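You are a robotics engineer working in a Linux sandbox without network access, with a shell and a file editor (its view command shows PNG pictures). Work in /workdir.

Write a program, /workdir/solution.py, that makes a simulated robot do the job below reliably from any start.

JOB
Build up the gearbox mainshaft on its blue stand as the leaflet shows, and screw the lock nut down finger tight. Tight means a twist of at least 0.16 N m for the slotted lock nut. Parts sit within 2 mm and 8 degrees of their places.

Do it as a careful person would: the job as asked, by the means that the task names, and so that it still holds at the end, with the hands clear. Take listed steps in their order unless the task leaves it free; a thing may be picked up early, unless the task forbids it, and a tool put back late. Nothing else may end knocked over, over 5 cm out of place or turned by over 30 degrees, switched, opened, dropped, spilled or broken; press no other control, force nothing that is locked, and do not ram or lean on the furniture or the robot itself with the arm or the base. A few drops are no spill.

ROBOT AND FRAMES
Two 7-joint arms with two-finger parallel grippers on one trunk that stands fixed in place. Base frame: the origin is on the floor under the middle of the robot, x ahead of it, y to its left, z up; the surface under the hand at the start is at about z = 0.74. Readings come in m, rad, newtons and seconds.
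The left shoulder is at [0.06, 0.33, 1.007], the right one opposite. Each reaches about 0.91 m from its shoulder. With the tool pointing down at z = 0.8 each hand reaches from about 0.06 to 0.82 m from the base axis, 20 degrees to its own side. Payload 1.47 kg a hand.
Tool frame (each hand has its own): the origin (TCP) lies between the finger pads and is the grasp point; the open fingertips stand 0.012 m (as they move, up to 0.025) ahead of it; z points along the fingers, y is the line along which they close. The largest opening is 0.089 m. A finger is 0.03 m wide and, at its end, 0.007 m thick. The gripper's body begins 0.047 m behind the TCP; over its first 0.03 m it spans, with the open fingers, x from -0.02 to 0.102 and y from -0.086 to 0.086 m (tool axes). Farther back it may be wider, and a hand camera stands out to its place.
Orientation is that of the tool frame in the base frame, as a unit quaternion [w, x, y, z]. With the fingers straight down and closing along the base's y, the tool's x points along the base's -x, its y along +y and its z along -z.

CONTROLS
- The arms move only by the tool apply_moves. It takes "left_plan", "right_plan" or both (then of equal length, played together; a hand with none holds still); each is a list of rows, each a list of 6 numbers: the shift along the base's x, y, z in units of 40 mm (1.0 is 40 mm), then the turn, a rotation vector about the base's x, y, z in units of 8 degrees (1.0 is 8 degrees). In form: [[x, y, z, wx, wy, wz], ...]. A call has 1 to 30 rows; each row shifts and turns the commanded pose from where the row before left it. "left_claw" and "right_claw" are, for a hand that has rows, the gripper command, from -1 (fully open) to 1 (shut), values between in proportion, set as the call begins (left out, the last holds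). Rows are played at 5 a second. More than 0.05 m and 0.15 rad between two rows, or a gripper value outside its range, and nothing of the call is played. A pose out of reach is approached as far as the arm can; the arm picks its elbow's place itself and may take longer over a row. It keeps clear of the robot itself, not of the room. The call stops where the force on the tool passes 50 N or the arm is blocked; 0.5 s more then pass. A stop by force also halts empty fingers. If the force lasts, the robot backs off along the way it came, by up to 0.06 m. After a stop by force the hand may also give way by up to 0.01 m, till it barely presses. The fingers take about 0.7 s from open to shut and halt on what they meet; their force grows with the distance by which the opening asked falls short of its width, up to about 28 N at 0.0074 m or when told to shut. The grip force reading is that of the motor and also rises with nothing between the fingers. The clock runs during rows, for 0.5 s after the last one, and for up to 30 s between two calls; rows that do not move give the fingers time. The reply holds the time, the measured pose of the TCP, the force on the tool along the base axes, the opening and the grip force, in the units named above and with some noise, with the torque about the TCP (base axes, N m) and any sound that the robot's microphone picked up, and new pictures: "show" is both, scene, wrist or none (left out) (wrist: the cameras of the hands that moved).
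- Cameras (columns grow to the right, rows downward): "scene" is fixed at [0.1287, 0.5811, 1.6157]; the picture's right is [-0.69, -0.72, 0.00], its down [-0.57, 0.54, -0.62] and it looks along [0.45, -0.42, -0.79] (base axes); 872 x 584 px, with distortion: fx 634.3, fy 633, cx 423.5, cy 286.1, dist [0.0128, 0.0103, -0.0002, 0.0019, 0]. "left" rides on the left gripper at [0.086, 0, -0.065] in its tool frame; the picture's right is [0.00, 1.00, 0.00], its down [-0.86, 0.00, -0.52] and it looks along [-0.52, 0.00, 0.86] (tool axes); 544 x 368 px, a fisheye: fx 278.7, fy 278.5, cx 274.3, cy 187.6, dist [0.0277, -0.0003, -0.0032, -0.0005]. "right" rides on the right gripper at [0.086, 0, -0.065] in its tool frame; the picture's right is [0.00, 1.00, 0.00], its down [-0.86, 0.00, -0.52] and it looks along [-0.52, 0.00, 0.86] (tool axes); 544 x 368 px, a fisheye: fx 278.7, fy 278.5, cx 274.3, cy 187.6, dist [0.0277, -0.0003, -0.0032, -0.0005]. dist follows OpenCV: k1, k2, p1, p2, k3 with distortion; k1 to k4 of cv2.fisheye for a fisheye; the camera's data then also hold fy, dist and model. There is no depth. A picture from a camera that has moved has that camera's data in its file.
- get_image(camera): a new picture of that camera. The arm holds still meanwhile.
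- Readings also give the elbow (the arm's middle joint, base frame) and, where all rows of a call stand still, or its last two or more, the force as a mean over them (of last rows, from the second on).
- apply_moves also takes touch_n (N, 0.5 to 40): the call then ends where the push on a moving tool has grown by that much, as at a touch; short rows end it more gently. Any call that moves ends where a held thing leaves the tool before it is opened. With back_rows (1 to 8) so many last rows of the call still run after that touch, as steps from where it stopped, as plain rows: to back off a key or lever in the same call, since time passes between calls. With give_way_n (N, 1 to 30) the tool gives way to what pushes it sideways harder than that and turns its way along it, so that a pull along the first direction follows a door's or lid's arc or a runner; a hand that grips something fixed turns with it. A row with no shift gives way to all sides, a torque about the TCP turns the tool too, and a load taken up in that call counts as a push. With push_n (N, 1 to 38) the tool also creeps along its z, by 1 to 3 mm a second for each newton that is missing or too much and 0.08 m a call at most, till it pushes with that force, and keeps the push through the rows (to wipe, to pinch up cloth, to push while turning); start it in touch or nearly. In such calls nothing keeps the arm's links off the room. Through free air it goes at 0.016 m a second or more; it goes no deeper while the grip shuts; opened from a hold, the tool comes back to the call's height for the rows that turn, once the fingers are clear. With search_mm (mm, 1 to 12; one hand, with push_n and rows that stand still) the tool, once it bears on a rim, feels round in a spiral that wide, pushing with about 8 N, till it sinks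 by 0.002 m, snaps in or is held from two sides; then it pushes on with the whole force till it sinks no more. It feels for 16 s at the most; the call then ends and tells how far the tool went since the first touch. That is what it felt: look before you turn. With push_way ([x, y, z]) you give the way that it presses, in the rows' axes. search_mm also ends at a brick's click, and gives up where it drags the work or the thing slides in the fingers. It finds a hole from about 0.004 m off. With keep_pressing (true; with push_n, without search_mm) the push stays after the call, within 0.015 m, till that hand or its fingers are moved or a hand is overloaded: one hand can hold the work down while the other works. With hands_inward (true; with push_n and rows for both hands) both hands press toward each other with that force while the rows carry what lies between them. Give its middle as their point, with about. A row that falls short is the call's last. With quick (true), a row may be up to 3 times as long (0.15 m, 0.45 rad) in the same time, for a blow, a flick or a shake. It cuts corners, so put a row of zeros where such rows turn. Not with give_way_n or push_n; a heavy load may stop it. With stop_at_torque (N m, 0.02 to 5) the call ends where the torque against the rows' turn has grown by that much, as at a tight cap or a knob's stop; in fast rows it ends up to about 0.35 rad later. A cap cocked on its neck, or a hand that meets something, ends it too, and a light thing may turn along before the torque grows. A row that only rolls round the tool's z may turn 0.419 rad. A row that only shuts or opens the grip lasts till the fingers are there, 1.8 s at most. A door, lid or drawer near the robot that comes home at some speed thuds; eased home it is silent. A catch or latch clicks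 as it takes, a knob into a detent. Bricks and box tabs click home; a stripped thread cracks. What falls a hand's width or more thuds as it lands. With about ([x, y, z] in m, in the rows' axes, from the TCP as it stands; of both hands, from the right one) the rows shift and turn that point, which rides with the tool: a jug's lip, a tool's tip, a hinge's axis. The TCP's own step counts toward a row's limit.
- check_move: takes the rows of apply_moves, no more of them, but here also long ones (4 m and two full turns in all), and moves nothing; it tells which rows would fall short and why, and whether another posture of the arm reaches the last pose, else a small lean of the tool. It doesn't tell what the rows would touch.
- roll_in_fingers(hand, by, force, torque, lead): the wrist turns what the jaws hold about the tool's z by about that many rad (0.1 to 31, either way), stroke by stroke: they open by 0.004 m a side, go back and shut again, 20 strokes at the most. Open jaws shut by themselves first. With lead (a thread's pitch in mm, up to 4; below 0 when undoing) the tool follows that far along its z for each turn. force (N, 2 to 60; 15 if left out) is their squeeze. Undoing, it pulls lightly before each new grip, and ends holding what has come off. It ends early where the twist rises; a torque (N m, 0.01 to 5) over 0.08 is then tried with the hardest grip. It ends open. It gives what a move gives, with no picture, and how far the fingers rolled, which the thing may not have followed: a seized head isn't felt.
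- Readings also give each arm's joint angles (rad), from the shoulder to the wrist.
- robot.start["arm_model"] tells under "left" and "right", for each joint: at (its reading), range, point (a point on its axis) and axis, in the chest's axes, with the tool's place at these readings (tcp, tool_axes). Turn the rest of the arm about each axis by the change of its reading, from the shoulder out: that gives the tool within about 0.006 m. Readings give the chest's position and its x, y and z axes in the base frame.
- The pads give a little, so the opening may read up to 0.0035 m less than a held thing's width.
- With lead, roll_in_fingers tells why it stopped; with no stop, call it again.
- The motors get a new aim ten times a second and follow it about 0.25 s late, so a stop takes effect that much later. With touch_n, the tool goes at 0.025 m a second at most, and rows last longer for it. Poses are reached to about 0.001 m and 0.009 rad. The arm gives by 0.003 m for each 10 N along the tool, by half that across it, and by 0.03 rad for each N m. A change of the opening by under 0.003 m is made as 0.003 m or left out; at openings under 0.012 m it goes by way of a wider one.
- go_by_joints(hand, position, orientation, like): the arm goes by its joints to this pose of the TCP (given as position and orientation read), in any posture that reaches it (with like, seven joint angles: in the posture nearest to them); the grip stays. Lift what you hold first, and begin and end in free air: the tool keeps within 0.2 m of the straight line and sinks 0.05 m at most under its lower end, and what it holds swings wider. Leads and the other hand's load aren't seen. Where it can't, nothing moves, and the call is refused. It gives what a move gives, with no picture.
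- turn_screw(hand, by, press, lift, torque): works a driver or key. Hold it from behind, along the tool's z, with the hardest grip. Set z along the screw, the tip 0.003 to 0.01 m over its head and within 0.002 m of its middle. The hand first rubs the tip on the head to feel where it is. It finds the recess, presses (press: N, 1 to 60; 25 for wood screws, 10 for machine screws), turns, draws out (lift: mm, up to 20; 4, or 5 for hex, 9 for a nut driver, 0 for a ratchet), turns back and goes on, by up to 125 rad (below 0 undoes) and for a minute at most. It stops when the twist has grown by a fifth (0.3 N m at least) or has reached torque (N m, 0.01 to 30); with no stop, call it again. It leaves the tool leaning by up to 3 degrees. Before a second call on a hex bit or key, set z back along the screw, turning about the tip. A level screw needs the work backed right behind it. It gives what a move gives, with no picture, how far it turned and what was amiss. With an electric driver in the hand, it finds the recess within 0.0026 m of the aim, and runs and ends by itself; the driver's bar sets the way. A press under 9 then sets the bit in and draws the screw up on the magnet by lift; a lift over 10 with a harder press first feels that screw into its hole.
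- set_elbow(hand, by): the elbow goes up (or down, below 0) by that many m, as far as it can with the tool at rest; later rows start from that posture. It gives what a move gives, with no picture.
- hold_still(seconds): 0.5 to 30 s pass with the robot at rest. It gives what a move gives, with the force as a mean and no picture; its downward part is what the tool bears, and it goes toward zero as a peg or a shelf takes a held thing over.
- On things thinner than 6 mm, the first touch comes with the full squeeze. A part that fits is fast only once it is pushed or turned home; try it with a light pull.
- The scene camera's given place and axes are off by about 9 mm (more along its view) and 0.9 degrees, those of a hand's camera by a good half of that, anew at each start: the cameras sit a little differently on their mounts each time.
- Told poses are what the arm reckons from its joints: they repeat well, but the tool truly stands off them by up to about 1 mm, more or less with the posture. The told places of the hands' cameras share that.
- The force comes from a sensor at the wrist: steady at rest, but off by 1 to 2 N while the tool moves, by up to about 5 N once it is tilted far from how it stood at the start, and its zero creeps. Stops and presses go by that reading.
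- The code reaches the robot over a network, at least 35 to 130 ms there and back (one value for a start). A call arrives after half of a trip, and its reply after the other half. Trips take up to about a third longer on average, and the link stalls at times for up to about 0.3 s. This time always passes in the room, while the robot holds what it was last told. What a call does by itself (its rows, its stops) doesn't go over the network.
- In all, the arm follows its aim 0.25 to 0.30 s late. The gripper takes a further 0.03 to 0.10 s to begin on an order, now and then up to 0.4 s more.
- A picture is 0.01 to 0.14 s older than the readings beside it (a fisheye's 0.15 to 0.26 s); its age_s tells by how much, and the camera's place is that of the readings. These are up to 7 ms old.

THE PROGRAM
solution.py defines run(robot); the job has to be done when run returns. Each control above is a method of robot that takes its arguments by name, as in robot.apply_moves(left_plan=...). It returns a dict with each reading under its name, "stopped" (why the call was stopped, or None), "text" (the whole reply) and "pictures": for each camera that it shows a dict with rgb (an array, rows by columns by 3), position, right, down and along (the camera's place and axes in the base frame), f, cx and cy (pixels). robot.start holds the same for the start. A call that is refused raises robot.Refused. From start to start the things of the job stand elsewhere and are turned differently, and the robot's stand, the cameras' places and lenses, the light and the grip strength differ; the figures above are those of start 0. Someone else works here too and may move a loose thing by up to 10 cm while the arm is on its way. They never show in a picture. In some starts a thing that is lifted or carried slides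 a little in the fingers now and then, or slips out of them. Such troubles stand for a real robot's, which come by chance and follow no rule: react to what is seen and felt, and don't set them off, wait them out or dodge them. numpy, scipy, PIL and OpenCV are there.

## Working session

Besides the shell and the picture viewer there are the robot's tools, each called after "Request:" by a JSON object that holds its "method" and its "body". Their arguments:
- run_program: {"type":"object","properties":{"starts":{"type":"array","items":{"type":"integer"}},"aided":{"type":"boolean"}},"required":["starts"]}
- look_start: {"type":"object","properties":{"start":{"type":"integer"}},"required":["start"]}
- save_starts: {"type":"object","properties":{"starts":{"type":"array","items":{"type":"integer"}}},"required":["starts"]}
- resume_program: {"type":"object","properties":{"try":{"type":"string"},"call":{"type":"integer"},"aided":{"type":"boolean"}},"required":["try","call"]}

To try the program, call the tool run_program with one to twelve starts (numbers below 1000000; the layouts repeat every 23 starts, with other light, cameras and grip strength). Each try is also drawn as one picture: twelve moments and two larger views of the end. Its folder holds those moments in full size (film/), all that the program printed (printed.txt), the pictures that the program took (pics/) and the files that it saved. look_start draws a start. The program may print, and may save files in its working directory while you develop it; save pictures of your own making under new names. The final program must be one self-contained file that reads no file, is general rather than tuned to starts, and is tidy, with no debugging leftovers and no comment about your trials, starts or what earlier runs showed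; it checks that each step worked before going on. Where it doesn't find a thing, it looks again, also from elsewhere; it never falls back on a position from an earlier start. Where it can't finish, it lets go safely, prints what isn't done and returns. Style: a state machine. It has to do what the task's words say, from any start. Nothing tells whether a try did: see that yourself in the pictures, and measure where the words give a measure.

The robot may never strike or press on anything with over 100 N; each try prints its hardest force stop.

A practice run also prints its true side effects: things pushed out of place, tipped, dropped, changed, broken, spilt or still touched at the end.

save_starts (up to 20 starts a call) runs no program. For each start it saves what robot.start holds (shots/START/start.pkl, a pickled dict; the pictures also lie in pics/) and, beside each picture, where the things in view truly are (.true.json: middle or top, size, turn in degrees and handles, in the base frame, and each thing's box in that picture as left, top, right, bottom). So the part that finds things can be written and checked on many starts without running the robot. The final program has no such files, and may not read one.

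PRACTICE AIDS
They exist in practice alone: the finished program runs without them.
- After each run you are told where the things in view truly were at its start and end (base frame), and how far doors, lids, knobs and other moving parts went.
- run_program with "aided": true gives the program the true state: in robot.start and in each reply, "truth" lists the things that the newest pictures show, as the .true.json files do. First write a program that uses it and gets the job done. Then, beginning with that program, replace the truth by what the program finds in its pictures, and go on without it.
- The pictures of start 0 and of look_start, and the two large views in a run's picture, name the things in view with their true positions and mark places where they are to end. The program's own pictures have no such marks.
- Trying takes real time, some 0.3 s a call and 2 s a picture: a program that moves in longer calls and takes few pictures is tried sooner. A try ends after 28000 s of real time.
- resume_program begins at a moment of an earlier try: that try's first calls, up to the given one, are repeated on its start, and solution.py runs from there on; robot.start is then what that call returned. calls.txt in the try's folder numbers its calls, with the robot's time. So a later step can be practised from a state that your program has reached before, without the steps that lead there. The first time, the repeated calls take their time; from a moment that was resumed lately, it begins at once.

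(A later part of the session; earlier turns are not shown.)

```bash
cd /workdir; grep -v '^  #' runs/020_start0/log.txt | cut -c1-220 | head -130
```

```text
== survey step 0 bronze thrust washer attempts 0 t=0 cpu=0 real=0
   found bronze thrust washer [ 0.5689 -0.0726  0.7583] 1 0.12
   found large needle bearing [ 0.4995 -0.0728  0.7603] 6 0.16
   found large gear [0.4201 0.4124 0.7517] 0 0.43
   found brass synchro ring [ 0.652  -0.0689  0.759 ] 3 0.38
   found splined hub [0.6796 0.4415 0.7554] 3 0.42
   found grooved sleeve [0.5577 0.2256 0.7506] 2 0.31
   found brass synchro ring [0.6475 0.0213 0.7575] 6 0.2
   found small needle bearing [0.4733 0.1514 0.7513] 1 0.46
   found medium gear [0.8216 0.4704 0.7516] 2 0.64
   found black spacer [0.5653 0.1177 0.7473] 2 0.42
   found small gear [0.3542 0.2309 0.7486] 2 0.65
   found ball bearing [0.7341 0.1431 0.7454] 2 0.33
   found steel washer [ 0.4341 -0.0779  0.759 ] 2 0.24
   found slotted lock nut [0.7118 0.2601 0.7454] 2 0.21
== gauge_shaft step 0 bronze thrust washer attempts 0 t=56 cpu=27 real=70
   tip [0.6403 0.1776 0.9165] heading -100.0 feel 0.00047497600870916035 []
== locate step 0 bronze thrust washer attempts 0 t=107 cpu=27 real=100
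   measure bronze thrust washer at [ 0.5685 -0.0725  0.7595] tilt 0.0 score 0.46 | err [-0.5 -0.5  0.5] true tilt 0 yaw -88.0
== pick step 0 bronze thrust washer attempts 0 t=114 cpu=27 real=106
   grasp left lean 58 open 0.064 cost 0.50 p [ 0.5601 -0.0779  0.7798] y [ 0.54 -0.84  0.  ]
   measure bronze thrust washer at [ 0.5685 -0.0725  0.7595] tilt 0.0 score 0.44 | err [-0.5 -0.5  0.5] true tilt 0 yaw -88.0
   grasp left lean 58 open 0.064 cost 0.12 p [ 0.5598 -0.0773  0.7798] y [ 0.48 -0.88  0.  ]
== thread step 0 bronze thrust washer attempts 0 t=134 cpu=28 real=123
   before  [-0.0118 -0.      0.0189] [ 0.8494  0.     -0.5278]
   in hand bronze thrust washer at [0.6392 0.1762 0.938 ] tilt 14.7 score 0.46 | err [0.2 1.2 0. ] true tilt 0 yaw 138.0 held [-0.011   0.0006  0.0204] [ 0.6884  0.0017 -0.7253]
   foot over seat 21.1
== check step 0 bronze thrust washer attempts 0 t=171 cpu=28 real=181
== locate step 1 large needle bearing attempts 0 t=182 cpu=28 real=189
   measure large needle bearing at [ 0.4986 -0.0729  0.761 ] tilt 0.0 score 0.20 | err [-0.4  0.1  0. ] true tilt 0 yaw 48.0
== pick step 1 large needle bearing attempts 0 t=189 cpu=29 real=196
   grasp left lean 50 open 0.048 cost 0.72 p [ 0.5035 -0.0666  0.7782] y [-0.79  0.61 -0.  ]
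   measure large needle bearing at [ 0.4989 -0.0729  0.761 ] tilt 0.0 score 0.23 | err [-0.1  0.1  0. ] true tilt 0 yaw 48.0
   grasp left lean 50 open 0.048 cost 0.66 p [ 0.5042 -0.0668  0.7782] y [-0.76  0.65 -0.  ]
== thread step 1 large needle bearing attempts 0 t=203 cpu=30 real=210
   before  [-0.0074  0.      0.0173] [ 0.7671 -0.     -0.6415]
   in hand large needle bearing at [0.6405 0.179  0.9501] tilt 2.1 score 0.24 | err [0.5 0.  0.1] true tilt 0 yaw 76.0 held [-0.0077  0.0002  0.0166] [ 0.7434 -0.0028 -0.6688]
   foot over seat 10.3
== check step 1 large needle bearing attempts 0 t=222 cpu=30 real=234
== locate step 2 large gear attempts 0 t=233 cpu=30 real=245
   measure large gear at [0.4199 0.4124 0.753 ] tilt 0.0 score 0.39 | err [-0.1  0.4  0. ] true tilt 0 yaw 16.0
== pick step 2 large gear attempts 0 t=241 cpu=30 real=252
   grasp left lean 50 open 0.081 cost 0.48 p [0.4205 0.4167 0.7671] y [-0.99  0.13  0.  ]
   measure large gear at [0.4199 0.4125 0.753 ] tilt 0.0 score 0.38 | err [-0.1  0.5  0. ] true tilt 0 yaw 16.0
   grasp left lean 50 open 0.081 cost 0.43 p [0.4207 0.4168 0.7671] y [-0.98  0.18  0.  ]
== thread step 2 large gear attempts 0 t=256 cpu=31 real=266
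   before  [-0.0083 -0.      0.0127] [ 0.7661 -0.     -0.6427]
   in hand large gear at [0.6402 0.1777 0.9507] tilt 6.9 score 0.25 | err [ 0.2 -0.3  0.7] true tilt 0 yaw 17.0 held [-0.0076  0.0002  0.0118] [ 0.6883 -0.0014 -0.7254]
   foot over seat 16.6
== check step 2 large gear attempts 0 t=277 cpu=31 real=295
== locate step 3 brass synchro ring attempts 0 t=288 cpu=31 real=306
   measure brass synchro ring at [0.6469 0.0214 0.761 ] tilt 0.0 score 0.50 | err [-2.1  0.4  0. ] true tilt 0 yaw -88.0
== pick step 3 brass synchro ring attempts 0 t=299 cpu=32 real=315
   grasp left lean 50 open 0.068 cost 0.31 p [0.644  0.0157 0.7808] y [ 0.89 -0.45  0.  ]
   measure brass synchro ring at [0.6473 0.0208 0.761 ] tilt 0.0 score 0.51 | err [-1.7 -0.2  0. ] true tilt 0 yaw -88.0
   grasp left lean 50 open 0.068 cost 0.02 p [0.6443 0.0152 0.7808] y [ 0.88 -0.47 -0.  ]
== thread step 3 brass synchro ring attempts 0 t=316 cpu=32 real=331
   before  [-0.0111 -0.      0.0171] [ 0.7664 -0.     -0.6424]
   in hand brass synchro ring at [0.6399 0.1773 0.9392] tilt 7.2 score 0.39 | err [-0.1  0.3  0.2] true tilt 0 yaw 111.0 held [-0.0106  0.0006  0.0178] [ 0.8402  0.0024 -0.5422]
   foot over seat -0.1
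== check step 3 brass synchro ring attempts 0 t=340 cpu=33 real=367
== locate step 4 splined hub attempts 0 t=348 cpu=33 real=377
   measure splined hub at [0.6793 0.4414 0.756 ] tilt 0.0 score 0.45 | err [-0.7  0.4  0. ] true tilt 0 yaw 151.0
== pick step 4 splined hub attempts 0 t=355 cpu=33 real=383
   grasp left lean 50 open 0.066 cost 0.74 p [0.6779 0.4479 0.777 ] y [-0.98 -0.2  -0.  ]
   measure splined hub at [0.679  0.4413 0.756 ] tilt 0.0 score 0.43 | err [-1.   0.3  0. ] true tilt 0 yaw 151.0
   grasp left lean 50 open 0.066 cost 0.66 p [0.6774 0.4477 0.777 ] y [-0.97 -0.24 -0.  ]
== thread step 4 splined hub attempts 0 t=370 cpu=34 real=397
   before  [-0.012  -0.      0.0183] [ 0.7632 -0.     -0.6462]
   in hand splined hub at [0.6398 0.1788 0.9435] tilt 0.2 score 0.25 | err [-0.2  0.8 -0.5] true tilt 0 yaw 127.0 held [-0.013   0.0004  0.0184] [ 0.7632 -0.     -0.6461]
   foot over seat 12.6
== check step 4 splined hub attempts 0 t=421 cpu=34 real=468
== locate step 5 grooved sleeve attempts 0 t=434 cpu=34 real=482
   measure grooved sleeve at [0.557  0.2263 0.7505] tilt 0.0 score 0.44 | err [-1.   0.3  0.5] true tilt 0 yaw 153.0
== pick step 5 grooved sleeve attempts 0 t=442 cpu=34 real=488
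   grasp left lean 50 open 0.076 cost 0.51 p [0.5544 0.2308 0.7678] y [-0.87 -0.5  -0.  ]
   measure grooved sleeve at [0.5571 0.2263 0.7505] tilt 0.0 score 0.37 | err [-0.9  0.3  0.5] true tilt 0 yaw 153.0
   grasp left lean 50 open 0.076 cost 0.39 p [0.5545 0.2308 0.7678] y [-0.86 -0.5  -0.  ]
== thread step 5 grooved sleeve attempts 0 t=457 cpu=35 real=504
   before  [-0.0103 -0.      0.0149] [ 0.7646  0.     -0.6445]
   in hand grooved sleeve at [0.6404 0.1789 0.9458] tilt 15.8 score 0.21 | err [ 0.4  2.9 -1.2] true tilt 0 yaw 113.0 held [-0.0128  0.0005  0.0146] [ 0.9124  0.0029 -0.4093]
   foot over seat 11.5
== check step 5 grooved sleeve attempts 0 t=483 cpu=36 real=554
== locate step 6 brass synchro ring attempts 0 t=492 cpu=36 real=563
   measure brass synchro ring at [ 0.6512 -0.0676  0.7577] tilt 7.8 score 0.50 | err [-0.8  1.4 -3.3] true tilt 0 yaw -88.0
== pick step 6 brass synchro ring attempts 0 t=501 cpu=36 real=571
   grasp left lean 50 open 0.068 cost 0.76 p [ 0.6454 -0.061   0.7765] y [-0.81 -0.58 -0.05]
   measure brass synchro ring at [ 0.651  -0.0674  0.7578] tilt 6.3 score 0.42 | err [-1.   1.6 -3.2] true tilt 0 yaw -88.0
   grasp left lean 50 open 0.068 cost 0.49 p [ 0.6454 -0.0612  0.7768] y [-0.79 -0.61 -0.04]
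== thread step 6 brass synchro ring attempts 0 t=518 cpu=36 real=586
   before  [-0.0112  0.      0.0175] [ 0.7644  0.     -0.6447]
   in hand brass synchro ring at [0.6394 0.1763 0.9397] tilt 0.1 score 0.30 | err [ 0.4  1.3 -2.3] true tilt 6 yaw -135.0 held [-0.0098  0.0008  0.018 ] [ 0.7643 -0.0001 -0.6449]
   foot over seat 6.6
== check step 6 brass synchro ring attempts 0 t=536 cpu=37 real=614
== locate step 7 small needle bearing attempts 0 t=543 cpu=37 real=625
   measure small needle bearing at [0.473  0.1517 0.752 ] tilt 0.0 score 0.45 | err [-1.   0.7  0. ] true tilt 0 yaw 167.0
== pick step 7 small needle bearing attempts 0 t=551 cpu=37 real=633
   grasp left lean 50 open 0.044 cost 0.40 p [0.478  0.1583 0.7704] y [-0.8  0.6  0. ]
   measure small needle bearing at [0.4729 0.1519 0.752 ] tilt 0.0 score 0.42 | err [-1.1  0.9  0. ] true tilt 0 yaw 167.0
   grasp left lean 50 open 0.044 cost 0.35 p [0.477  0.159  0.7704] y [-0.87  0.5   0.  ]
== thread step 7 small needle bearing attempts 0 t=564 cpu=39 real=645
   before  [-0.0089 -0.      0.0178] [ 0.7656  0.     -0.6434]
   in hand small needle bearing at [0.6404 0.1788 0.9464] tilt 3.7 score 0.26 | err [0.4 0.8 0.4] true tilt 0 yaw -173.0 held [-0.0111  0.      0.0184] [ 0.8054 -0.0039 -0.5927]
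   foot over seat 0.9
== check step 7 small needle bearing attempts 0 t=588 cpu=39 real=689
== locate step 8 medium gear attempts 0 t=597 cpu=39 real=697
   measure medium gear at [0.8219 0.4704 0.752 ] tilt 0.0 score 0.52 | err [-0.1 -0.6  0. ] true tilt 0 yaw 168.0
== pick step 8 medium gear attempts 0 t=604 cpu=39 real=703
   grasp left lean 50 open 0.075 cost 0.37 p [0.8176 0.4736 0.776 ] y [-0.6 -0.8  0. ]
   measure medium gear at [0.8216 0.4705 0.752 ] tilt 0.0 score 0.50 | err [-0.4 -0.5  0. ] true tilt 0 yaw 168.0
   grasp left lean 50 open 0.075 cost 0.31 p [0.8172 0.4735 0.776 ] y [-0.56 -0.83 -0.  ]
== thread step 8 medium gear attempts 0 t=621 cpu=40 real=717
   before  [-0.0149  0.      0.0199] [ 0.7651  0.     -0.6439]
   in hand medium gear at [0.6393 0.1772 0.9475] tilt 0.2 score 0.33 | err [0.3 0.2 2.5] true tilt 1 yaw 107.0 held [-0.0158  0.0002  0.0211] [ 0.7651  0.0001 -0.6439]
   foot over seat 2.4
== check step 8 medium gear attempts 0 t=641 cpu=40 real=746
== locate step 9 black spacer attempts 0 t=650 cpu=40 real=759
   measure black spacer at [0.5648 0.1179 0.7475] tilt 0.0 score 0.46 | err [-0.2 -0.1  0.5] true tilt 0 yaw 68.0
== pick step 9 black spacer attempts 0 t=663 cpu=41 real=770
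   grasp left lean 50 open 0.050 cost 0.78 p [0.5597 0.1117 0.7702] y [ 0.78 -0.63 -0.  ]
   measure black spacer at [0.565  0.1179 0.7475] tilt 0.0 score 0.44 | err [ 0.  -0.1  0.5] true tilt 0 yaw 68.0
   grasp left lean 50 open 0.050 cost 0.31 p [0.56   0.1117 0.7702] y [ 0.78 -0.63 -0.  ]
== thread step 9 black spacer attempts 0 t=684 cpu=42 real=787
   before  [-0.0123  0.      0.02  ] [ 0.7646  0.     -0.6446]
   in hand black spacer at [0.64   0.1785 0.9427] tilt 9.9 score 0.25 | err [ 0.   1.5 -1.3] true tilt 0 yaw -85.0 held [-0.0137  0.0002  0.0203] [ 0.865   0.0056 -0.5017]
   foot over seat -1.7
== check step 9 black spacer attempts 0 t=712 cpu=43 real=834
== locate step 10 small gear attempts 0 t=720 cpu=43 real=849
   measure small gear at [0.3536 0.2314 0.749 ] tilt 0.0 score 0.49 | err [-0.4  0.4  0. ] true tilt 0 yaw 14.0
== pick step 10 small gear attempts 0 t=730 cpu=44 real=856
```

View /workdir/runs/020_start0/film.png

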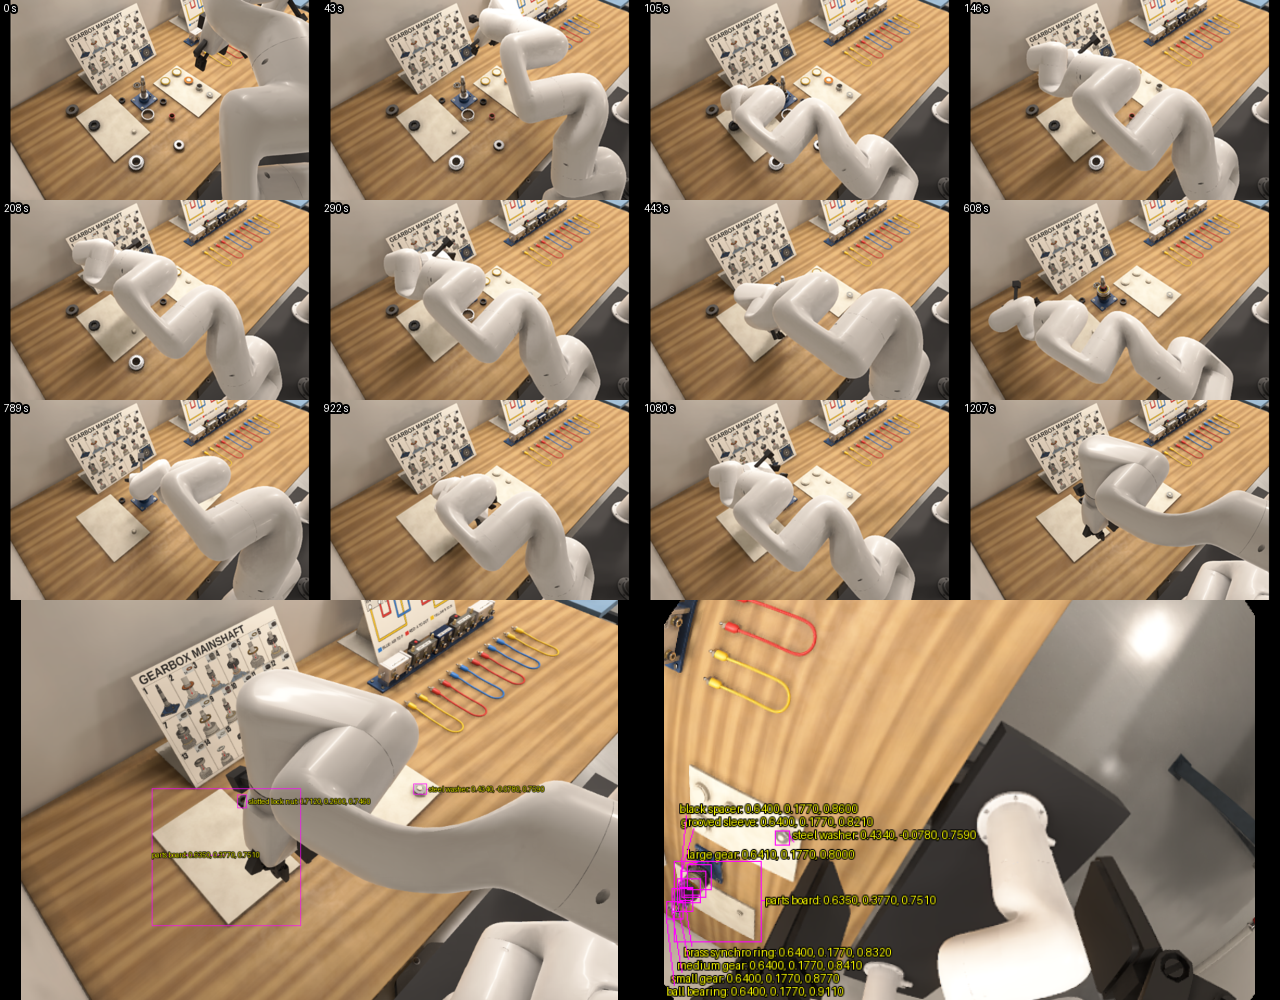

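```bash
cd /workdir; awk '/== thread step 11/{f=1} f' runs/020_start0/log.txt | cut -c1-230 | head -90; ls -l --time-style=full-iso runs/018_start*/printed.txt runs/018_start*/pics/000_left.png | awk '{print $7,$9}' | sort | head -30
```

```text
== thread step 11 ball bearing attempts 0 t=837 cpu=47 real=968
  #655 t=838.9 l go_by_ {} -> p=[0.7372 0.1435 0.8987] w=0.0400 F=[ 0.6  0.  -1. ] 
  #656 t=839.9 l go_by_ {} -> p=[0.7315 0.1373 0.9743] w=0.0400 F=[ 0.3  0.  -0.5] 
  #657 t=842.3 l go_by_ {} -> p=[0.6998 0.1995 0.9628] w=0.0400 F=[ 0.6  0.4 -1.2] 
  #658 t=844.0 l go_by_ {} -> p=[0.6577 0.226  0.975 ] w=0.0400 F=[ 0.4  0.4 -1.1] 
  #659 t=845.5 l go_by_ {} -> p=[0.6151 0.2298 1.0113] w=0.0400 F=[ 0.5  0.  -0.8] 
  #660 t=847.1 l go_by_ {} -> p=[0.5751 0.2204 1.0663] w=0.0400 F=[ 0.4 -0.2 -1. ] 
  #661 t=848.7 l go_by_ {} -> p=[0.5396 0.21   1.1321] w=0.0400 F=[ 0.6 -0.7 -0.8] 
  #662 t=849.7 l go_by_ {} -> p=[0.5962 0.1984 1.0626] w=0.0400 F=[ 0.7 -1.3 -0.9] 
  #663 t=851.5 l go_by_ {} -> p=[0.6415 0.1863 0.982 ] w=0.0400 F=[ 0.5 -0.6 -1.1] 
  #664 t=852.4 l apply_ {'d': [0.2, -0.8, -15.4, 0.1, 0.0, -0.3], 'n': 2} -> p=[0.6409 0.1851 0.9669] w=0.0400 F=[ 0.3 -0.6 -0.6]  left joints allow a turn about the tool's z of=[1.047, -5.236]
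  #665 t=854.0 l apply_ {'d': [0.8, 0.4, -0.3, 0.1, -0.0, 0.3], 'n': 1} -> p=[0.6426 0.1853 0.9657] w=0.0400 F=[ 0.6 -0.6 -1.1]  left joints allow a turn about the tool's z of=[1.047, -5.236]
  #666 t=854.7 l apply_ {'d': [-0.9, 0.2, 0.9, -0.1, 0.1, -0.2], 'n': 1} -> p=[0.6417 0.1858 0.967 ] w=0.0400 F=[ 0.4 -0.7 -0.9]  left joints allow a turn about the tool's z of=[1.047, -5.236]
  #667 t=855.5 l apply_ {'d': [-0.0, -0.3, -0.4, -0.0, -0.0, 0.3], 'n': 1} -> p=[0.6412 0.1849 0.9668] w=0.0400 F=[ 0.3 -0.8 -0.9]  left joints allow a turn about the tool's z of=[1.047, -5.236]
   before  [-0.0133  0.      0.0216] [ 0.7653 -0.     -0.6437]
  #668 t=856.6 l hold_s {'seconds': 0.5} -> p=[0.6414 0.1849 0.9666] w=0.0400 F=[ 0.5 -0.8 -0.7] 
  #669 image left (pic 63)
   in hand ball bearing at [0.6396 0.1767 0.9419] tilt 0.0 score 0.32 | err [-0.4 -0.3 -0.1] true tilt 0 yaw 84.0 held [-0.0134  0.0004  0.0223] [ 0.7654  0.0001 -0.6436]
  #670 t=857.5 l apply_ {'d': [0.8, 0.9, -13.4, -0.0, 0.0, -0.2], 'n': 1} -> p=[0.6421 0.186  0.9536] w=0.0400 F=[ 0.5 -0.5 -0.8]  left joints allow a turn about the tool's z of=[1.047, -5.236]
  #671 t=858.2 l apply_ {'d': [0.1, -0.2, -0.4, -0.0, 0.0, -0.2], 'n': 1} -> p=[0.642  0.1855 0.9529] w=0.0400 F=[ 0.4 -0.7 -0.8]  left joints allow a turn about the tool's z of=[1.047, -5.236]
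  #672 t=859.0 l apply_ {'d': [0.2, 0.3, 0.3, -0.1, -0.0, 0.3], 'n': 1} -> p=[0.6426 0.1866 0.9529] w=0.0400 F=[ 0.4 -0.7 -1. ]  left joints allow a turn about the tool's z of=[1.047, -5.236]
  #673 t=859.8 l apply_ {'d': [-0.4, -0.8, 0.3, 0.0, -0.0, -0.2], 'n': 1} -> p=[0.6425 0.1848 0.9536] w=0.0400 F=[ 0.5 -0.7 -0.8]  left joints allow a turn about the tool's z of=[1.047, -5.236]
  #674 t=861.2 l apply_ {'touch_n': 6, 'd': [0.0, 0.0, -38.9, 0.0, 0.0, 0.0], 'n': 8} -> p=[0.6424 0.1851 0.9443] w=0.0400 F=[ 0.5 -0.7 -0.3] stopped in row 4 (left hand): the force on the tool changed by as much as was asked; the
  #675 t=868.8 l apply_ {'push_n': 8, 'search_mm': 3, 'push_way': [0, 0, -1], 'd': [0.0, 0.0, 0.0, 0.0, 0.0, 0.0], 'n': 3} -> p=[0.6404 0.1856 0.9436] w=0.0400 F=[ 0.6 -0.7 -0.4] stopped in row 3 (left hand): it sank and bears aga
   foot over seat 26.9
  #676 t=869.6 l apply_ {'d': [0.0, 0.0, 10.0, 0.0, 0.0, 0.0], 'n': 1} -> p=[0.6408 0.1848 0.956 ] w=0.0396 F=[-0.1 -0.4  1.7]  left joints allow a turn about the tool's z of=[1.047, -5.236]
  #677 t=870.4 l apply_ {'d': [1.4, 1.0, 11.2, -0.1, 1.5, 0.6], 'n': 1} -> p=[0.6417 0.1871 0.9644] w=0.0396 F=[ 0.2 -0.7 -0.9]  left joints allow a turn about the tool's z of=[1.047, -5.236]
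  #678 t=871.1 l apply_ {'d': [0.5, -1.3, 2.8, 0.1, -0.5, 0.1], 'n': 1} -> p=[0.642  0.1854 0.9676] w=0.0396 F=[ 0.4 -0.5 -0.9]  left joints allow a turn about the tool's z of=[1.047, -5.236]
  #679 t=871.9 l apply_ {'d': [0.2, 0.4, -0.4, 0.2, 0.4, 0.0], 'n': 1} -> p=[0.6421 0.1856 0.9675] w=0.0396 F=[ 0.2 -0.6 -1. ]  left joints allow a turn about the tool's z of=[1.047, -5.236]
  #680 t=872.7 l apply_ {'d': [0.1, 0.2, -0.3, -0.2, -0.1, 0.1], 'n': 1} -> p=[0.6421 0.1856 0.9675] w=0.0396 F=[ 0.3 -0.6 -0.9]  left joints allow a turn about the tool's z of=[1.047, -5.236]
   before  [-0.0134  0.0004  0.0223] [ 0.7654  0.0001 -0.6436]
  #681 t=873.7 l hold_s {'seconds': 0.5} -> p=[0.6421 0.1856 0.9675] w=0.0396 F=[ 0.3 -0.6 -1. ] 
  #682 image left (pic 64)
   in hand ball bearing at [0.6398 0.1774 0.943 ] tilt 0.3 score 0.34 | err [-0.2  0.4  0. ] true tilt 0 yaw 87.0 held [-0.0132  0.0007  0.0223] [ 0.7655  0.     -0.6434]
  #683 t=874.8 l apply_ {'d': [0.4, 0.3, -14.6, -0.3, -0.1, 0.1], 'n': 1} -> p=[0.6428 0.1861 0.9529] w=0.0396 F=[ 0.2 -0.5 -0.9]  left joints allow a turn about the tool's z of=[1.047, -5.236]
  #684 t=875.5 l apply_ {'d': [-0.3, -0.2, 0.0, 0.4, -0.0, -0.4], 'n': 1} -> p=[0.6428 0.186  0.9528] w=0.0396 F=[ 0.4 -0.4 -0.8]  left joints allow a turn about the tool's z of=[1.047, -5.236]
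  #685 t=876.9 l apply_ {'touch_n': 6, 'd': [0.0, 0.0, -38.3, 0.0, 0.0, 0.0], 'n': 8} -> p=[0.6426 0.1856 0.9446] w=0.0396 F=[ 0.5 -0.2  0.2] stopped in row 4 (left hand): the force on the tool changed by as much as was asked; the
  #686 t=886.3 l apply_ {'push_n': 8, 'search_mm': 3, 'push_way': [0, 0, -1], 'd': [0.0, 0.0, 0.0, 0.0, 0.0, 0.0], 'n': 3} -> p=[0.6401 0.1869 0.9435] w=0.0396 F=[ 0.9 -1.   0.7] stopped in row 3 (left hand): it sank and bears aga
   foot over seat 27.2
  #687 t=887.0 l apply_ {'d': [0.0, 0.0, 10.0, 0.0, 0.0, 0.0], 'n': 1} -> p=[0.6399 0.1868 0.9445] w=0.0396 F=[  3.5  -0.9 -10.5]  left joints allow a turn about the tool's z of=[1.047, -5.236]
  #688 t=888.0 l apply_ {'d': [2.6, -0.9, 22.4, 0.5, 1.4, -0.2], 'n': 2} -> p=[0.6425 0.1861 0.9753] w=0.0396 F=[ 0.3 -0.3 -0.7]  left joints allow a turn about the tool's z of=[1.047, -5.236]
  #689 t=888.8 l apply_ {'d': [0.0, -0.2, -8.4, 0.4, 0.3, 0.4], 'n': 1} -> p=[0.6429 0.1864 0.9667] w=0.0396 F=[ 0.4 -0.7 -0.7]  left joints allow a turn about the tool's z of=[1.047, -5.236]
  #690 t=889.6 l apply_ {'d': [-0.4, -0.5, 0.2, 0.2, 0.0, -0.2], 'n': 1} -> p=[0.6425 0.1864 0.9678] w=0.0396 F=[ 0.2 -0.8 -0.7]  left joints allow a turn about the tool's z of=[1.047, -5.236]
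  #691 t=890.3 l apply_ {'d': [0.0, -0.5, -0.9, -0.3, 0.3, -0.0], 'n': 1} -> p=[0.6422 0.185  0.9666] w=0.0396 F=[ 0.3 -0.6 -0.7]  left joints allow a turn about the tool's z of=[1.047, -5.236]
   before  [-0.0132  0.0007  0.0223] [ 0.7655  0.     -0.6434]
  #692 t=891.4 l hold_s {'seconds': 0.5} -> p=[0.6421 0.185  0.9668] w=0.0396 F=[ 0.3 -0.7 -0.9] 
  #693 image left (pic 65)
   in hand ball bearing at [0.6393 0.1759 0.9425] tilt 0.1 score 0.35 | err [-0.7 -0.1  0.5] true tilt 1 yaw 88.0 held [-0.0126  0.0012  0.0228] [ 0.7657  0.     -0.6432]
  #694 t=892.3 l apply_ {'d': [1.0, 1.6, -14.0, 0.1, -0.0, -0.1], 'n': 1} -> p=[0.6432 0.1874 0.9533] w=0.0396 F=[ 0.4 -0.5 -0.7]  left joints allow a turn about the tool's z of=[1.047, -5.236]
  #695 t=893.1 l apply_ {'d': [-0.1, -0.8, -0.5, 0.0, 0.1, -0.1], 'n': 1} -> p=[0.6433 0.1855 0.9516] w=0.0396 F=[ 0.4 -0.7 -0.8]  left joints allow a turn about the tool's z of=[1.047, -5.236]
  #696 t=893.9 l apply_ {'d': [-0.2, 1.1, 1.2, 0.1, -0.0, -0.1], 'n': 1} -> p=[0.6428 0.1873 0.9531] w=0.0396 F=[ 0.3 -0.7 -1. ]  left joints allow a turn about the tool's z of=[1.047, -5.236]
  #697 t=894.6 l apply_ {'d': [0.3, -0.7, -0.3, 0.1, -0.0, -0.1], 'n': 1} -> p=[0.6434 0.1862 0.9523] w=0.0396 F=[ 0.5 -0.5 -0.6]  left joints allow a turn about the tool's z of=[1.047, -5.236]
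  #698 t=896.0 l apply_ {'touch_n': 6, 'd': [0.0, 0.0, -38.0, 0.0, 0.0, 0.0], 'n': 8} -> p=[0.643  0.186  0.9443] w=0.0396 F=[-0.7 -0.6 -0.4] stopped in row 4 (left hand): the force on the tool changed by as much as was asked; the
  #699 t=905.4 l apply_ {'push_n': 8, 'search_mm': 3, 'push_way': [0, 0, -1], 'd': [0.0, 0.0, 0.0, 0.0, 0.0, 0.0], 'n': 3} -> p=[0.6404 0.1874 0.9431] w=0.0391 F=[ 0.2 -0.4 -0.4] stopped in row 3 (left hand): it sank and bears aga
   foot over seat 26.8
  #700 t=907.0 l apply_ {'d': [0.0, 0.0, 10.0, 0.0, 0.0, 0.0], 'n': 1} -> p=[0.64   0.1872 0.9508] w=0.0391 F=[ 0.  -0.7 -0.9]  left joints allow a turn about the tool's z of=[1.047, -5.236]
  #701 t=908.6 l apply_ {'d': [0.0, 0.0, 20.0, 0.0, 0.0, 0.0], 'n': 1} -> p=[0.6406 0.1867 0.9736] w=0.0391 F=[ 0.3 -0.8 -0.8]  left joints allow a turn about the tool's z of=[1.047, -5.236]
== set_aside step 11 ball bearing attempts 0 t=909 cpu=48 real=1065
  #702 t=909.8 l go_by_ {} -> p=[0.6203 0.1918 1.0042] w=0.0391 F=[ 0.2 -0.7 -0.4] 
  #703 t=911.0 l go_by_ {} -> p=[0.5341 0.1912 0.9116] w=0.0391 F=[ 0.3 -0.3 -0.9] 
  #704 t=912.2 l go_by_ {} -> p=[0.4275 0.1908 0.845 ] w=0.0391 F=[ 0.4 -0.4 -1. ] 
  #705 t=913.3 l go_by_ {} -> p=[0.4478 0.1826 0.815 ] w=0.0391 F=[ 0.2  0.  -0.9] 
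  #706 t=914.2 l apply_ {'d': [-0.3, 0.8, -24.7, 0.1, 0.3, 0.0], 'n': 2} -> p=[0.4475 0.1839 0.7903] w=0.0391 F=[ 0.1 -0.4 -0.9]  left joints allow a turn about the tool's z of=[1.571, -5.934]
  #707 t=915.0 l apply_ {'d': [-0.0, -0.5, 0.0, 0.0, -0.3, -0.0], 'n': 1} -> p=[0.4466 0.1838 0.7908] w=0.0391 F=[ 0.2 -0.4 -0.9]  left joints allow a turn about the tool's z of=[1.571, -5.934]
  #708 t=915.8 l apply_ {'d': [0.9, -0.4, -0.5, -0.4, 0.0, 0.0], 'n': 1} -> p=[0.4478 0.1827 0.7901] w=0.0391 F=[ 0.  -0.3 -1. ]  left joints allow a turn about the tool's z of=[1.571, -5.934]
  #709 t=916.6 l apply_ {'d': [-0.3, 0.7, 0.2, 0.4, 0.0, 0.1], 'n': 1} -> p=[0.4479 0.1842 0.7899] w=0.0391 F=[ 0.  -0.4 -0.9]  left joints allow a turn about the tool's z of=[1.571, -5.934]
  #710 t=918.5 l apply_ {'touch_n': 4, 'd': [-0.4, -0.8, -23.6, -0.0, -0.4, 0.1], 'n': 6} -> p=[0.4471 0.1826 0.7702] w=0.0391 F=[0.1 0.  0.3] stopped in row 6 (left hand): the force on the tool changed by as much as was asked; th
  #711 t=919.6 l apply_ {'left_claw': -0.24099099099099108, 'd': [0.0, 0.0, 0.0, 0.0, 0.0, 0.0], 'n': 1} -> p=[0.4475 0.1833 0.7704] w=0.0548 F=[ 0.1  0.  -0.4]  left joints allow a turn about the tool's z of=[1.571, -5.934]
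  #712 t=920.6 l apply_ {'d': [0.0, 0.0, 55.0, 0.0, 0.0, 0.0], 'n': 2} -> p=[0.4463 0.1831 0.8253] w=0.0548 F=[ 0.  -0.4 -0.2]  left joints allow a turn about the tool's z of=[1.571, -5.76]
== locate step 11 ball bearing attempts 1 t=921 cpu=48 real=1081
  #713 t=921.7 l apply_ {'left_claw': -1.0, 'd': [0.0, 0.0, 0.0, 0.0, 0.0, 0.0], 'n': 1} -> p=[0.4468 0.1832 0.8255] w=0.0888 F=[ 0.1 -0.2 -0.5]  left joints allow a turn about the tool's z of=[1.571, -5.76]
  #714 t=922.8 l go_by_ {} -> p=[0.4903 0.2637 0.8035] w=0.0888 F=[-0.7 -1.   0.5] 
  #715 t=923.9 l hold_s {'seconds': 0.5} -> p=[0.4903 0.2639 0.8034] w=0.0888 F=[ 0.2 -0.5 -0.4] 
  #716 image left (pic 66)
  #717 t=925.5 l go_by_ {} -> p=[0.4791 0.0957 0.8461] w=0.0888 F=[ 0.4  0.4 -0.1] 
  #718 t=926.6 l hold_s {'seconds': 0.5} -> p=[0.4792 0.0957 0.8463] w=0.0888 F=[ 0.5  0.2 -0.5] 
  #719 image left (pic 67)
   measure ball bearing at [0.4397 0.1763 0.746 ] tilt 0.0 score 0.50 | err [-0.3  0.3  0. ] true tilt 0 yaw 54.0
== pick step 11 ball bearing attempts 1 t=927 cpu=48 real=1087
   grasp left lean 50 open 0.056 cost 0.42 p [0.4449 0.1818 0.7698] y [-0.73  0.69  0.  ]
  #720 t=928.3 l apply_ {'left_claw': -0.26126126126126126, 'd': [0.0, 0.0, 0.0, 0.0, 0.0, 0.0], 'n': 1} -> p=[0.4791 0.0957 0.8462] w=0.0556 F=[ 0.3  0.3 -0.6]  left joints allow a turn about the tool's z of=[0.524, -5.76]
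  #721 t=929.8 l go_by_ {} -> p=[0.4448 0.1811 0.8256] w=0.0556 F=[ 0.3 -0.2 -0.4] 
  #722 t=930.8 l hold_s {'seconds': 0.5} -> p=[0.4447 0.1815 0.8251] w=0.0556 F=[ 0.  -0.3 -0.4] 
  #723 image left (pic 68)
   measure ball bearing at [0.4395 0.1763 0.746 ] tilt 0.0 score 0.48 | err [-0.5  0.3  0. ] true tilt 0 yaw 54.0
   grasp left lean 50 open 0.056 cost 0.38 p [0.4447 0.1818 0.7698] y [-0.73  0.69 -0.  ]
  #724 t=932.2 l apply_ {'left_claw': -0.26126126126126126, 'd': [0.0, 0.0, 0.0, 0.0, 0.0, 0.0], 'n': 1} -> p=[0.4447 0.1815 0.8251] w=0.0556 F=[ 0.  -0.3 -0.4]  left joints allow a turn about the tool's z of=[1.571, -5.76]
  #725 t=933.2 l apply_ {'d': [0.0, 0.3, -25.3, 0.0, 0.1, 0.0], 'n': 2} -> p=[0.4449 0.1817 0.7997] w=0.0556 F=[ 0.3 -0.3 -0.1]  left joints allow a turn about the tool's z of=[1.571, -5.934]
  #726 t=935.0 l apply_ {'touch_n': 5, 'd': [-0.2, 0.1, -29.9, 0.0, 0.1, 0.0], 'n': 6} -> p=[0.4447 0.1816 0.7698] w=0.0556 F=[ 0.2 -0.4 -0.3]  left joints allow a turn about the tool's z of=[1.571, -5.934]
  #727 t=936.7 l apply_ {'left_claw': 1.0, 'd': [0.0, 0.0, 0.0, 0.0, 0.0, 0.0], 'n': 1} -> p=[0.4447 0.1819 0.7699] w=0.0396 F=[ 0.3 -0.4 -0.3]  left joints allow a turn about the tool's z of=[1.571, -5.934]
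00:00:00.000000000 runs/018_start0/pics/000_left.png
00:00:00.000000000 runs/018_start1/pics/000_left.png
00:00:00.000000000 runs/018_start10/pics/000_left.png
00:00:00.000000000 runs/018_start11/pics/000_left.png
00:00:00.000000000 runs/018_start2/pics/000_left.png
00:00:00.000000000 runs/018_start3/pics/000_left.png
00:00:00.000000000 runs/018_start4/pics/000_left.png
00:00:00.000000000 runs/018_start5/pics/000_left.png
00:00:00.000000000 runs/018_start6/pics/000_left.png
00:00:00.000000000 runs/018_start7/pics/000_left.png
00:00:00.000000000 runs/018_start8/pics/000_left.png
00:00:00.000000000 runs/018_start9/pics/000_left.png
01:13:18.600333052 runs/018_start0/printed.txt
01:14:37.850679095 runs/018_start8/printed.txt
01:14:43.894679315 runs/018_start2/printed.txt
01:14:52.802679641 runs/018_start11/printed.txt
01:14:54.634679708 runs/018_start7/printed.txt
01:14:56.370679771 runs/018_start1/printed.txt
01:15:00.454679921 runs/018_start3/printed.txt
01:15:10.094680273 runs/018_start5/printed.txt
01:15:12.710680369 runs/018_start4/printed.txt
01:15:15.694680478 runs/018_start9/printed.txt
01:15:26.246680863 runs/018_start6/printed.txt
01:15:29.842680995 runs/018_start10/printed.txt
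```

```bash
cd /workdir; grep -v '^  #' runs/020_start1/log.txt | grep -v found | cut -c1-200 | awk '/== locate step 4/{f=1} f' | head -50;  grep 'in hand' runs/020_start1/log.txt | cut -c1-150
```

```text
== locate step 4 splined hub attempts 0 t=342 cpu=31 real=363
   measure splined hub at [0.5252 0.1615 0.748 ] tilt 0.0 score 0.54 | err [-0.8 -0.5  0. ] true tilt 0 yaw -155.0
== pick step 4 splined hub attempts 0 t=348 cpu=32 real=369
   grasp left lean 50 open 0.066 cost 0.36 p [0.5278 0.1675 0.769 ] y [-0.92  0.4  -0.  ]
   measure splined hub at [0.5252 0.1615 0.748 ] tilt 0.0 score 0.51 | err [-0.8 -0.5  0. ] true tilt 0 yaw -155.0
   grasp left lean 50 open 0.066 cost 0.33 p [0.5283 0.1673 0.769 ] y [-0.88  0.47 -0.  ]
== thread step 4 splined hub attempts 0 t=361 cpu=33 real=381
   before  [-0.012  -0.      0.0188] [ 0.7651  0.     -0.6439]
   in hand splined hub at [0.638  0.1262 0.9429] tilt 16.8 score 0.28 | err [-1.  -1.8 -2.1] true tilt 0 yaw -138.0 held [-0.0129  0.0002  0.0205] [ 0.5489  0.0036 -0.8359]
   foot over seat 64.1
== check step 4 splined hub attempts 0 t=392 cpu=33 real=421
== reseat step 4 splined hub attempts 1 t=399 cpu=33 real=426
!! reseat: the fingers did not close on it
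== recover step 4 splined hub attempts 2 t=408 cpu=33 real=431
== check step 4 splined hub attempts 2 t=411 cpu=33 real=436
== locate step 5 grooved sleeve attempts 0 t=421 cpu=33 real=450
   measure grooved sleeve at [0.4646 0.3128 0.7573] tilt 2.2 score 0.31 | err [-1.4 -0.2 -0.7] true tilt 0 yaw 26.0
== pick step 5 grooved sleeve attempts 0 t=428 cpu=33 real=456
   grasp left lean 50 open 0.076 cost 1.00 p [0.4652 0.3182 0.7776] y [-1.   -0.04  0.04]
   measure grooved sleeve at [0.4648 0.3127 0.7574] tilt 2.3 score 0.29 | err [-1.2 -0.3 -0.6] true tilt 0 yaw 26.0
   grasp left lean 50 open 0.076 cost 0.92 p [0.4655 0.3184 0.7776] y [-1.    0.02  0.03]
== thread step 5 grooved sleeve attempts 0 t=441 cpu=34 real=468
   before  [-0.0122  0.      0.0167] [ 0.765 -0.    -0.644]
   in hand grooved sleeve at [0.6379 0.1256 0.9464] tilt 0.4 score 0.22 | err [-1.1 -1.4 -0.6] true tilt 2 yaw 18.0 held [-0.0113  0.0004  0.0176] [ 0.7611  0.0068 -0.6486]
   foot over seat 16.6
== check step 5 grooved sleeve attempts 0 t=495 cpu=34 real=624
!! check: it is not on the shaft
== recover step 5 grooved sleeve attempts 1 t=507 cpu=34 real=633
== survey step 5 grooved sleeve attempts 1 t=510 cpu=34 real=641
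== locate step 5 grooved sleeve attempts 1 t=560 cpu=47 real=694
!! locate: the camera cannot get near it
== recover step 5 grooved sleeve attempts 2 t=572 cpu=47 real=700
== survey step 5 grooved sleeve attempts 2 t=573 cpu=47 real=700
== locate step 5 grooved sleeve attempts 2 t=624 cpu=63 real=754
!! measure: it is not where it was seen
!! locate: it is not where it was seen
== recover step 5 grooved sleeve attempts 3 t=647 cpu=63 real=769
== survey step 5 grooved sleeve attempts 3 t=649 cpu=63 real=770
== locate step 5 grooved sleeve attempts 3 t=700 cpu=77 real=822
!! measure: it is not where it was seen
!! locate: it is not where it was seen
== recover step 5 grooved sleeve attempts 4 t=722 cpu=77 real=837
== survey step 5 grooved sleeve attempts 4 t=724 cpu=77 real=838
== locate step 5 grooved sleeve attempts 4 t=778 cpu=91 real=892
!! locate: the camera cannot get near it
== recover step 5 grooved sleeve attempts 5 t=794 cpu=91 real=903
== survey step 5 grooved sleeve attempts 5 t=795 cpu=91 real=903
== locate step 5 grooved sleeve attempts 5 t=846 cpu=106 real=961
!! measure: it is not where it was seen
!! locate: it is not where it was seen
   in hand bronze thrust washer at [0.638  0.1262 0.9374] tilt 9.6 score 0.52 | err [ 0.   0.2 -0.6] true tilt 0 yaw -128.0 held [-0.0125  0.0003  0.0
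   in hand large needle bearing at [0.6378 0.125  0.9496] tilt 2.7 score 0.23 | err [-0.2 -1.   0.6] true tilt 1 yaw 7.0 held [-0.007   0.0001  0.0189
   in hand large gear at [0.6379 0.1253 0.9501] tilt 6.7 score 0.24 | err [-0.1 -1.7  0.1] true tilt 1 yaw -17.0 held [-0.0068 -0.0001  0.013 ] [ 0.68
   in hand brass synchro ring at [0.6384 0.1245 0.9387] tilt 2.7 score 0.43 | err [ 0.4  0.5 -0.3] true tilt 3 yaw 136.0 held [-0.0102  0.0001  0.0192
   in hand splined hub at [0.638  0.1262 0.9429] tilt 16.8 score 0.28 | err [-1.  -1.8 -2.1] true tilt 0 yaw -138.0 held [-0.0129  0.0002  0.0205] [ 0
   in hand grooved sleeve at [0.6379 0.1256 0.9464] tilt 0.4 score 0.22 | err [-1.1 -1.4 -0.6] true tilt 2 yaw 18.0 held [-0.0113  0.0004  0.0176] [ 0
```

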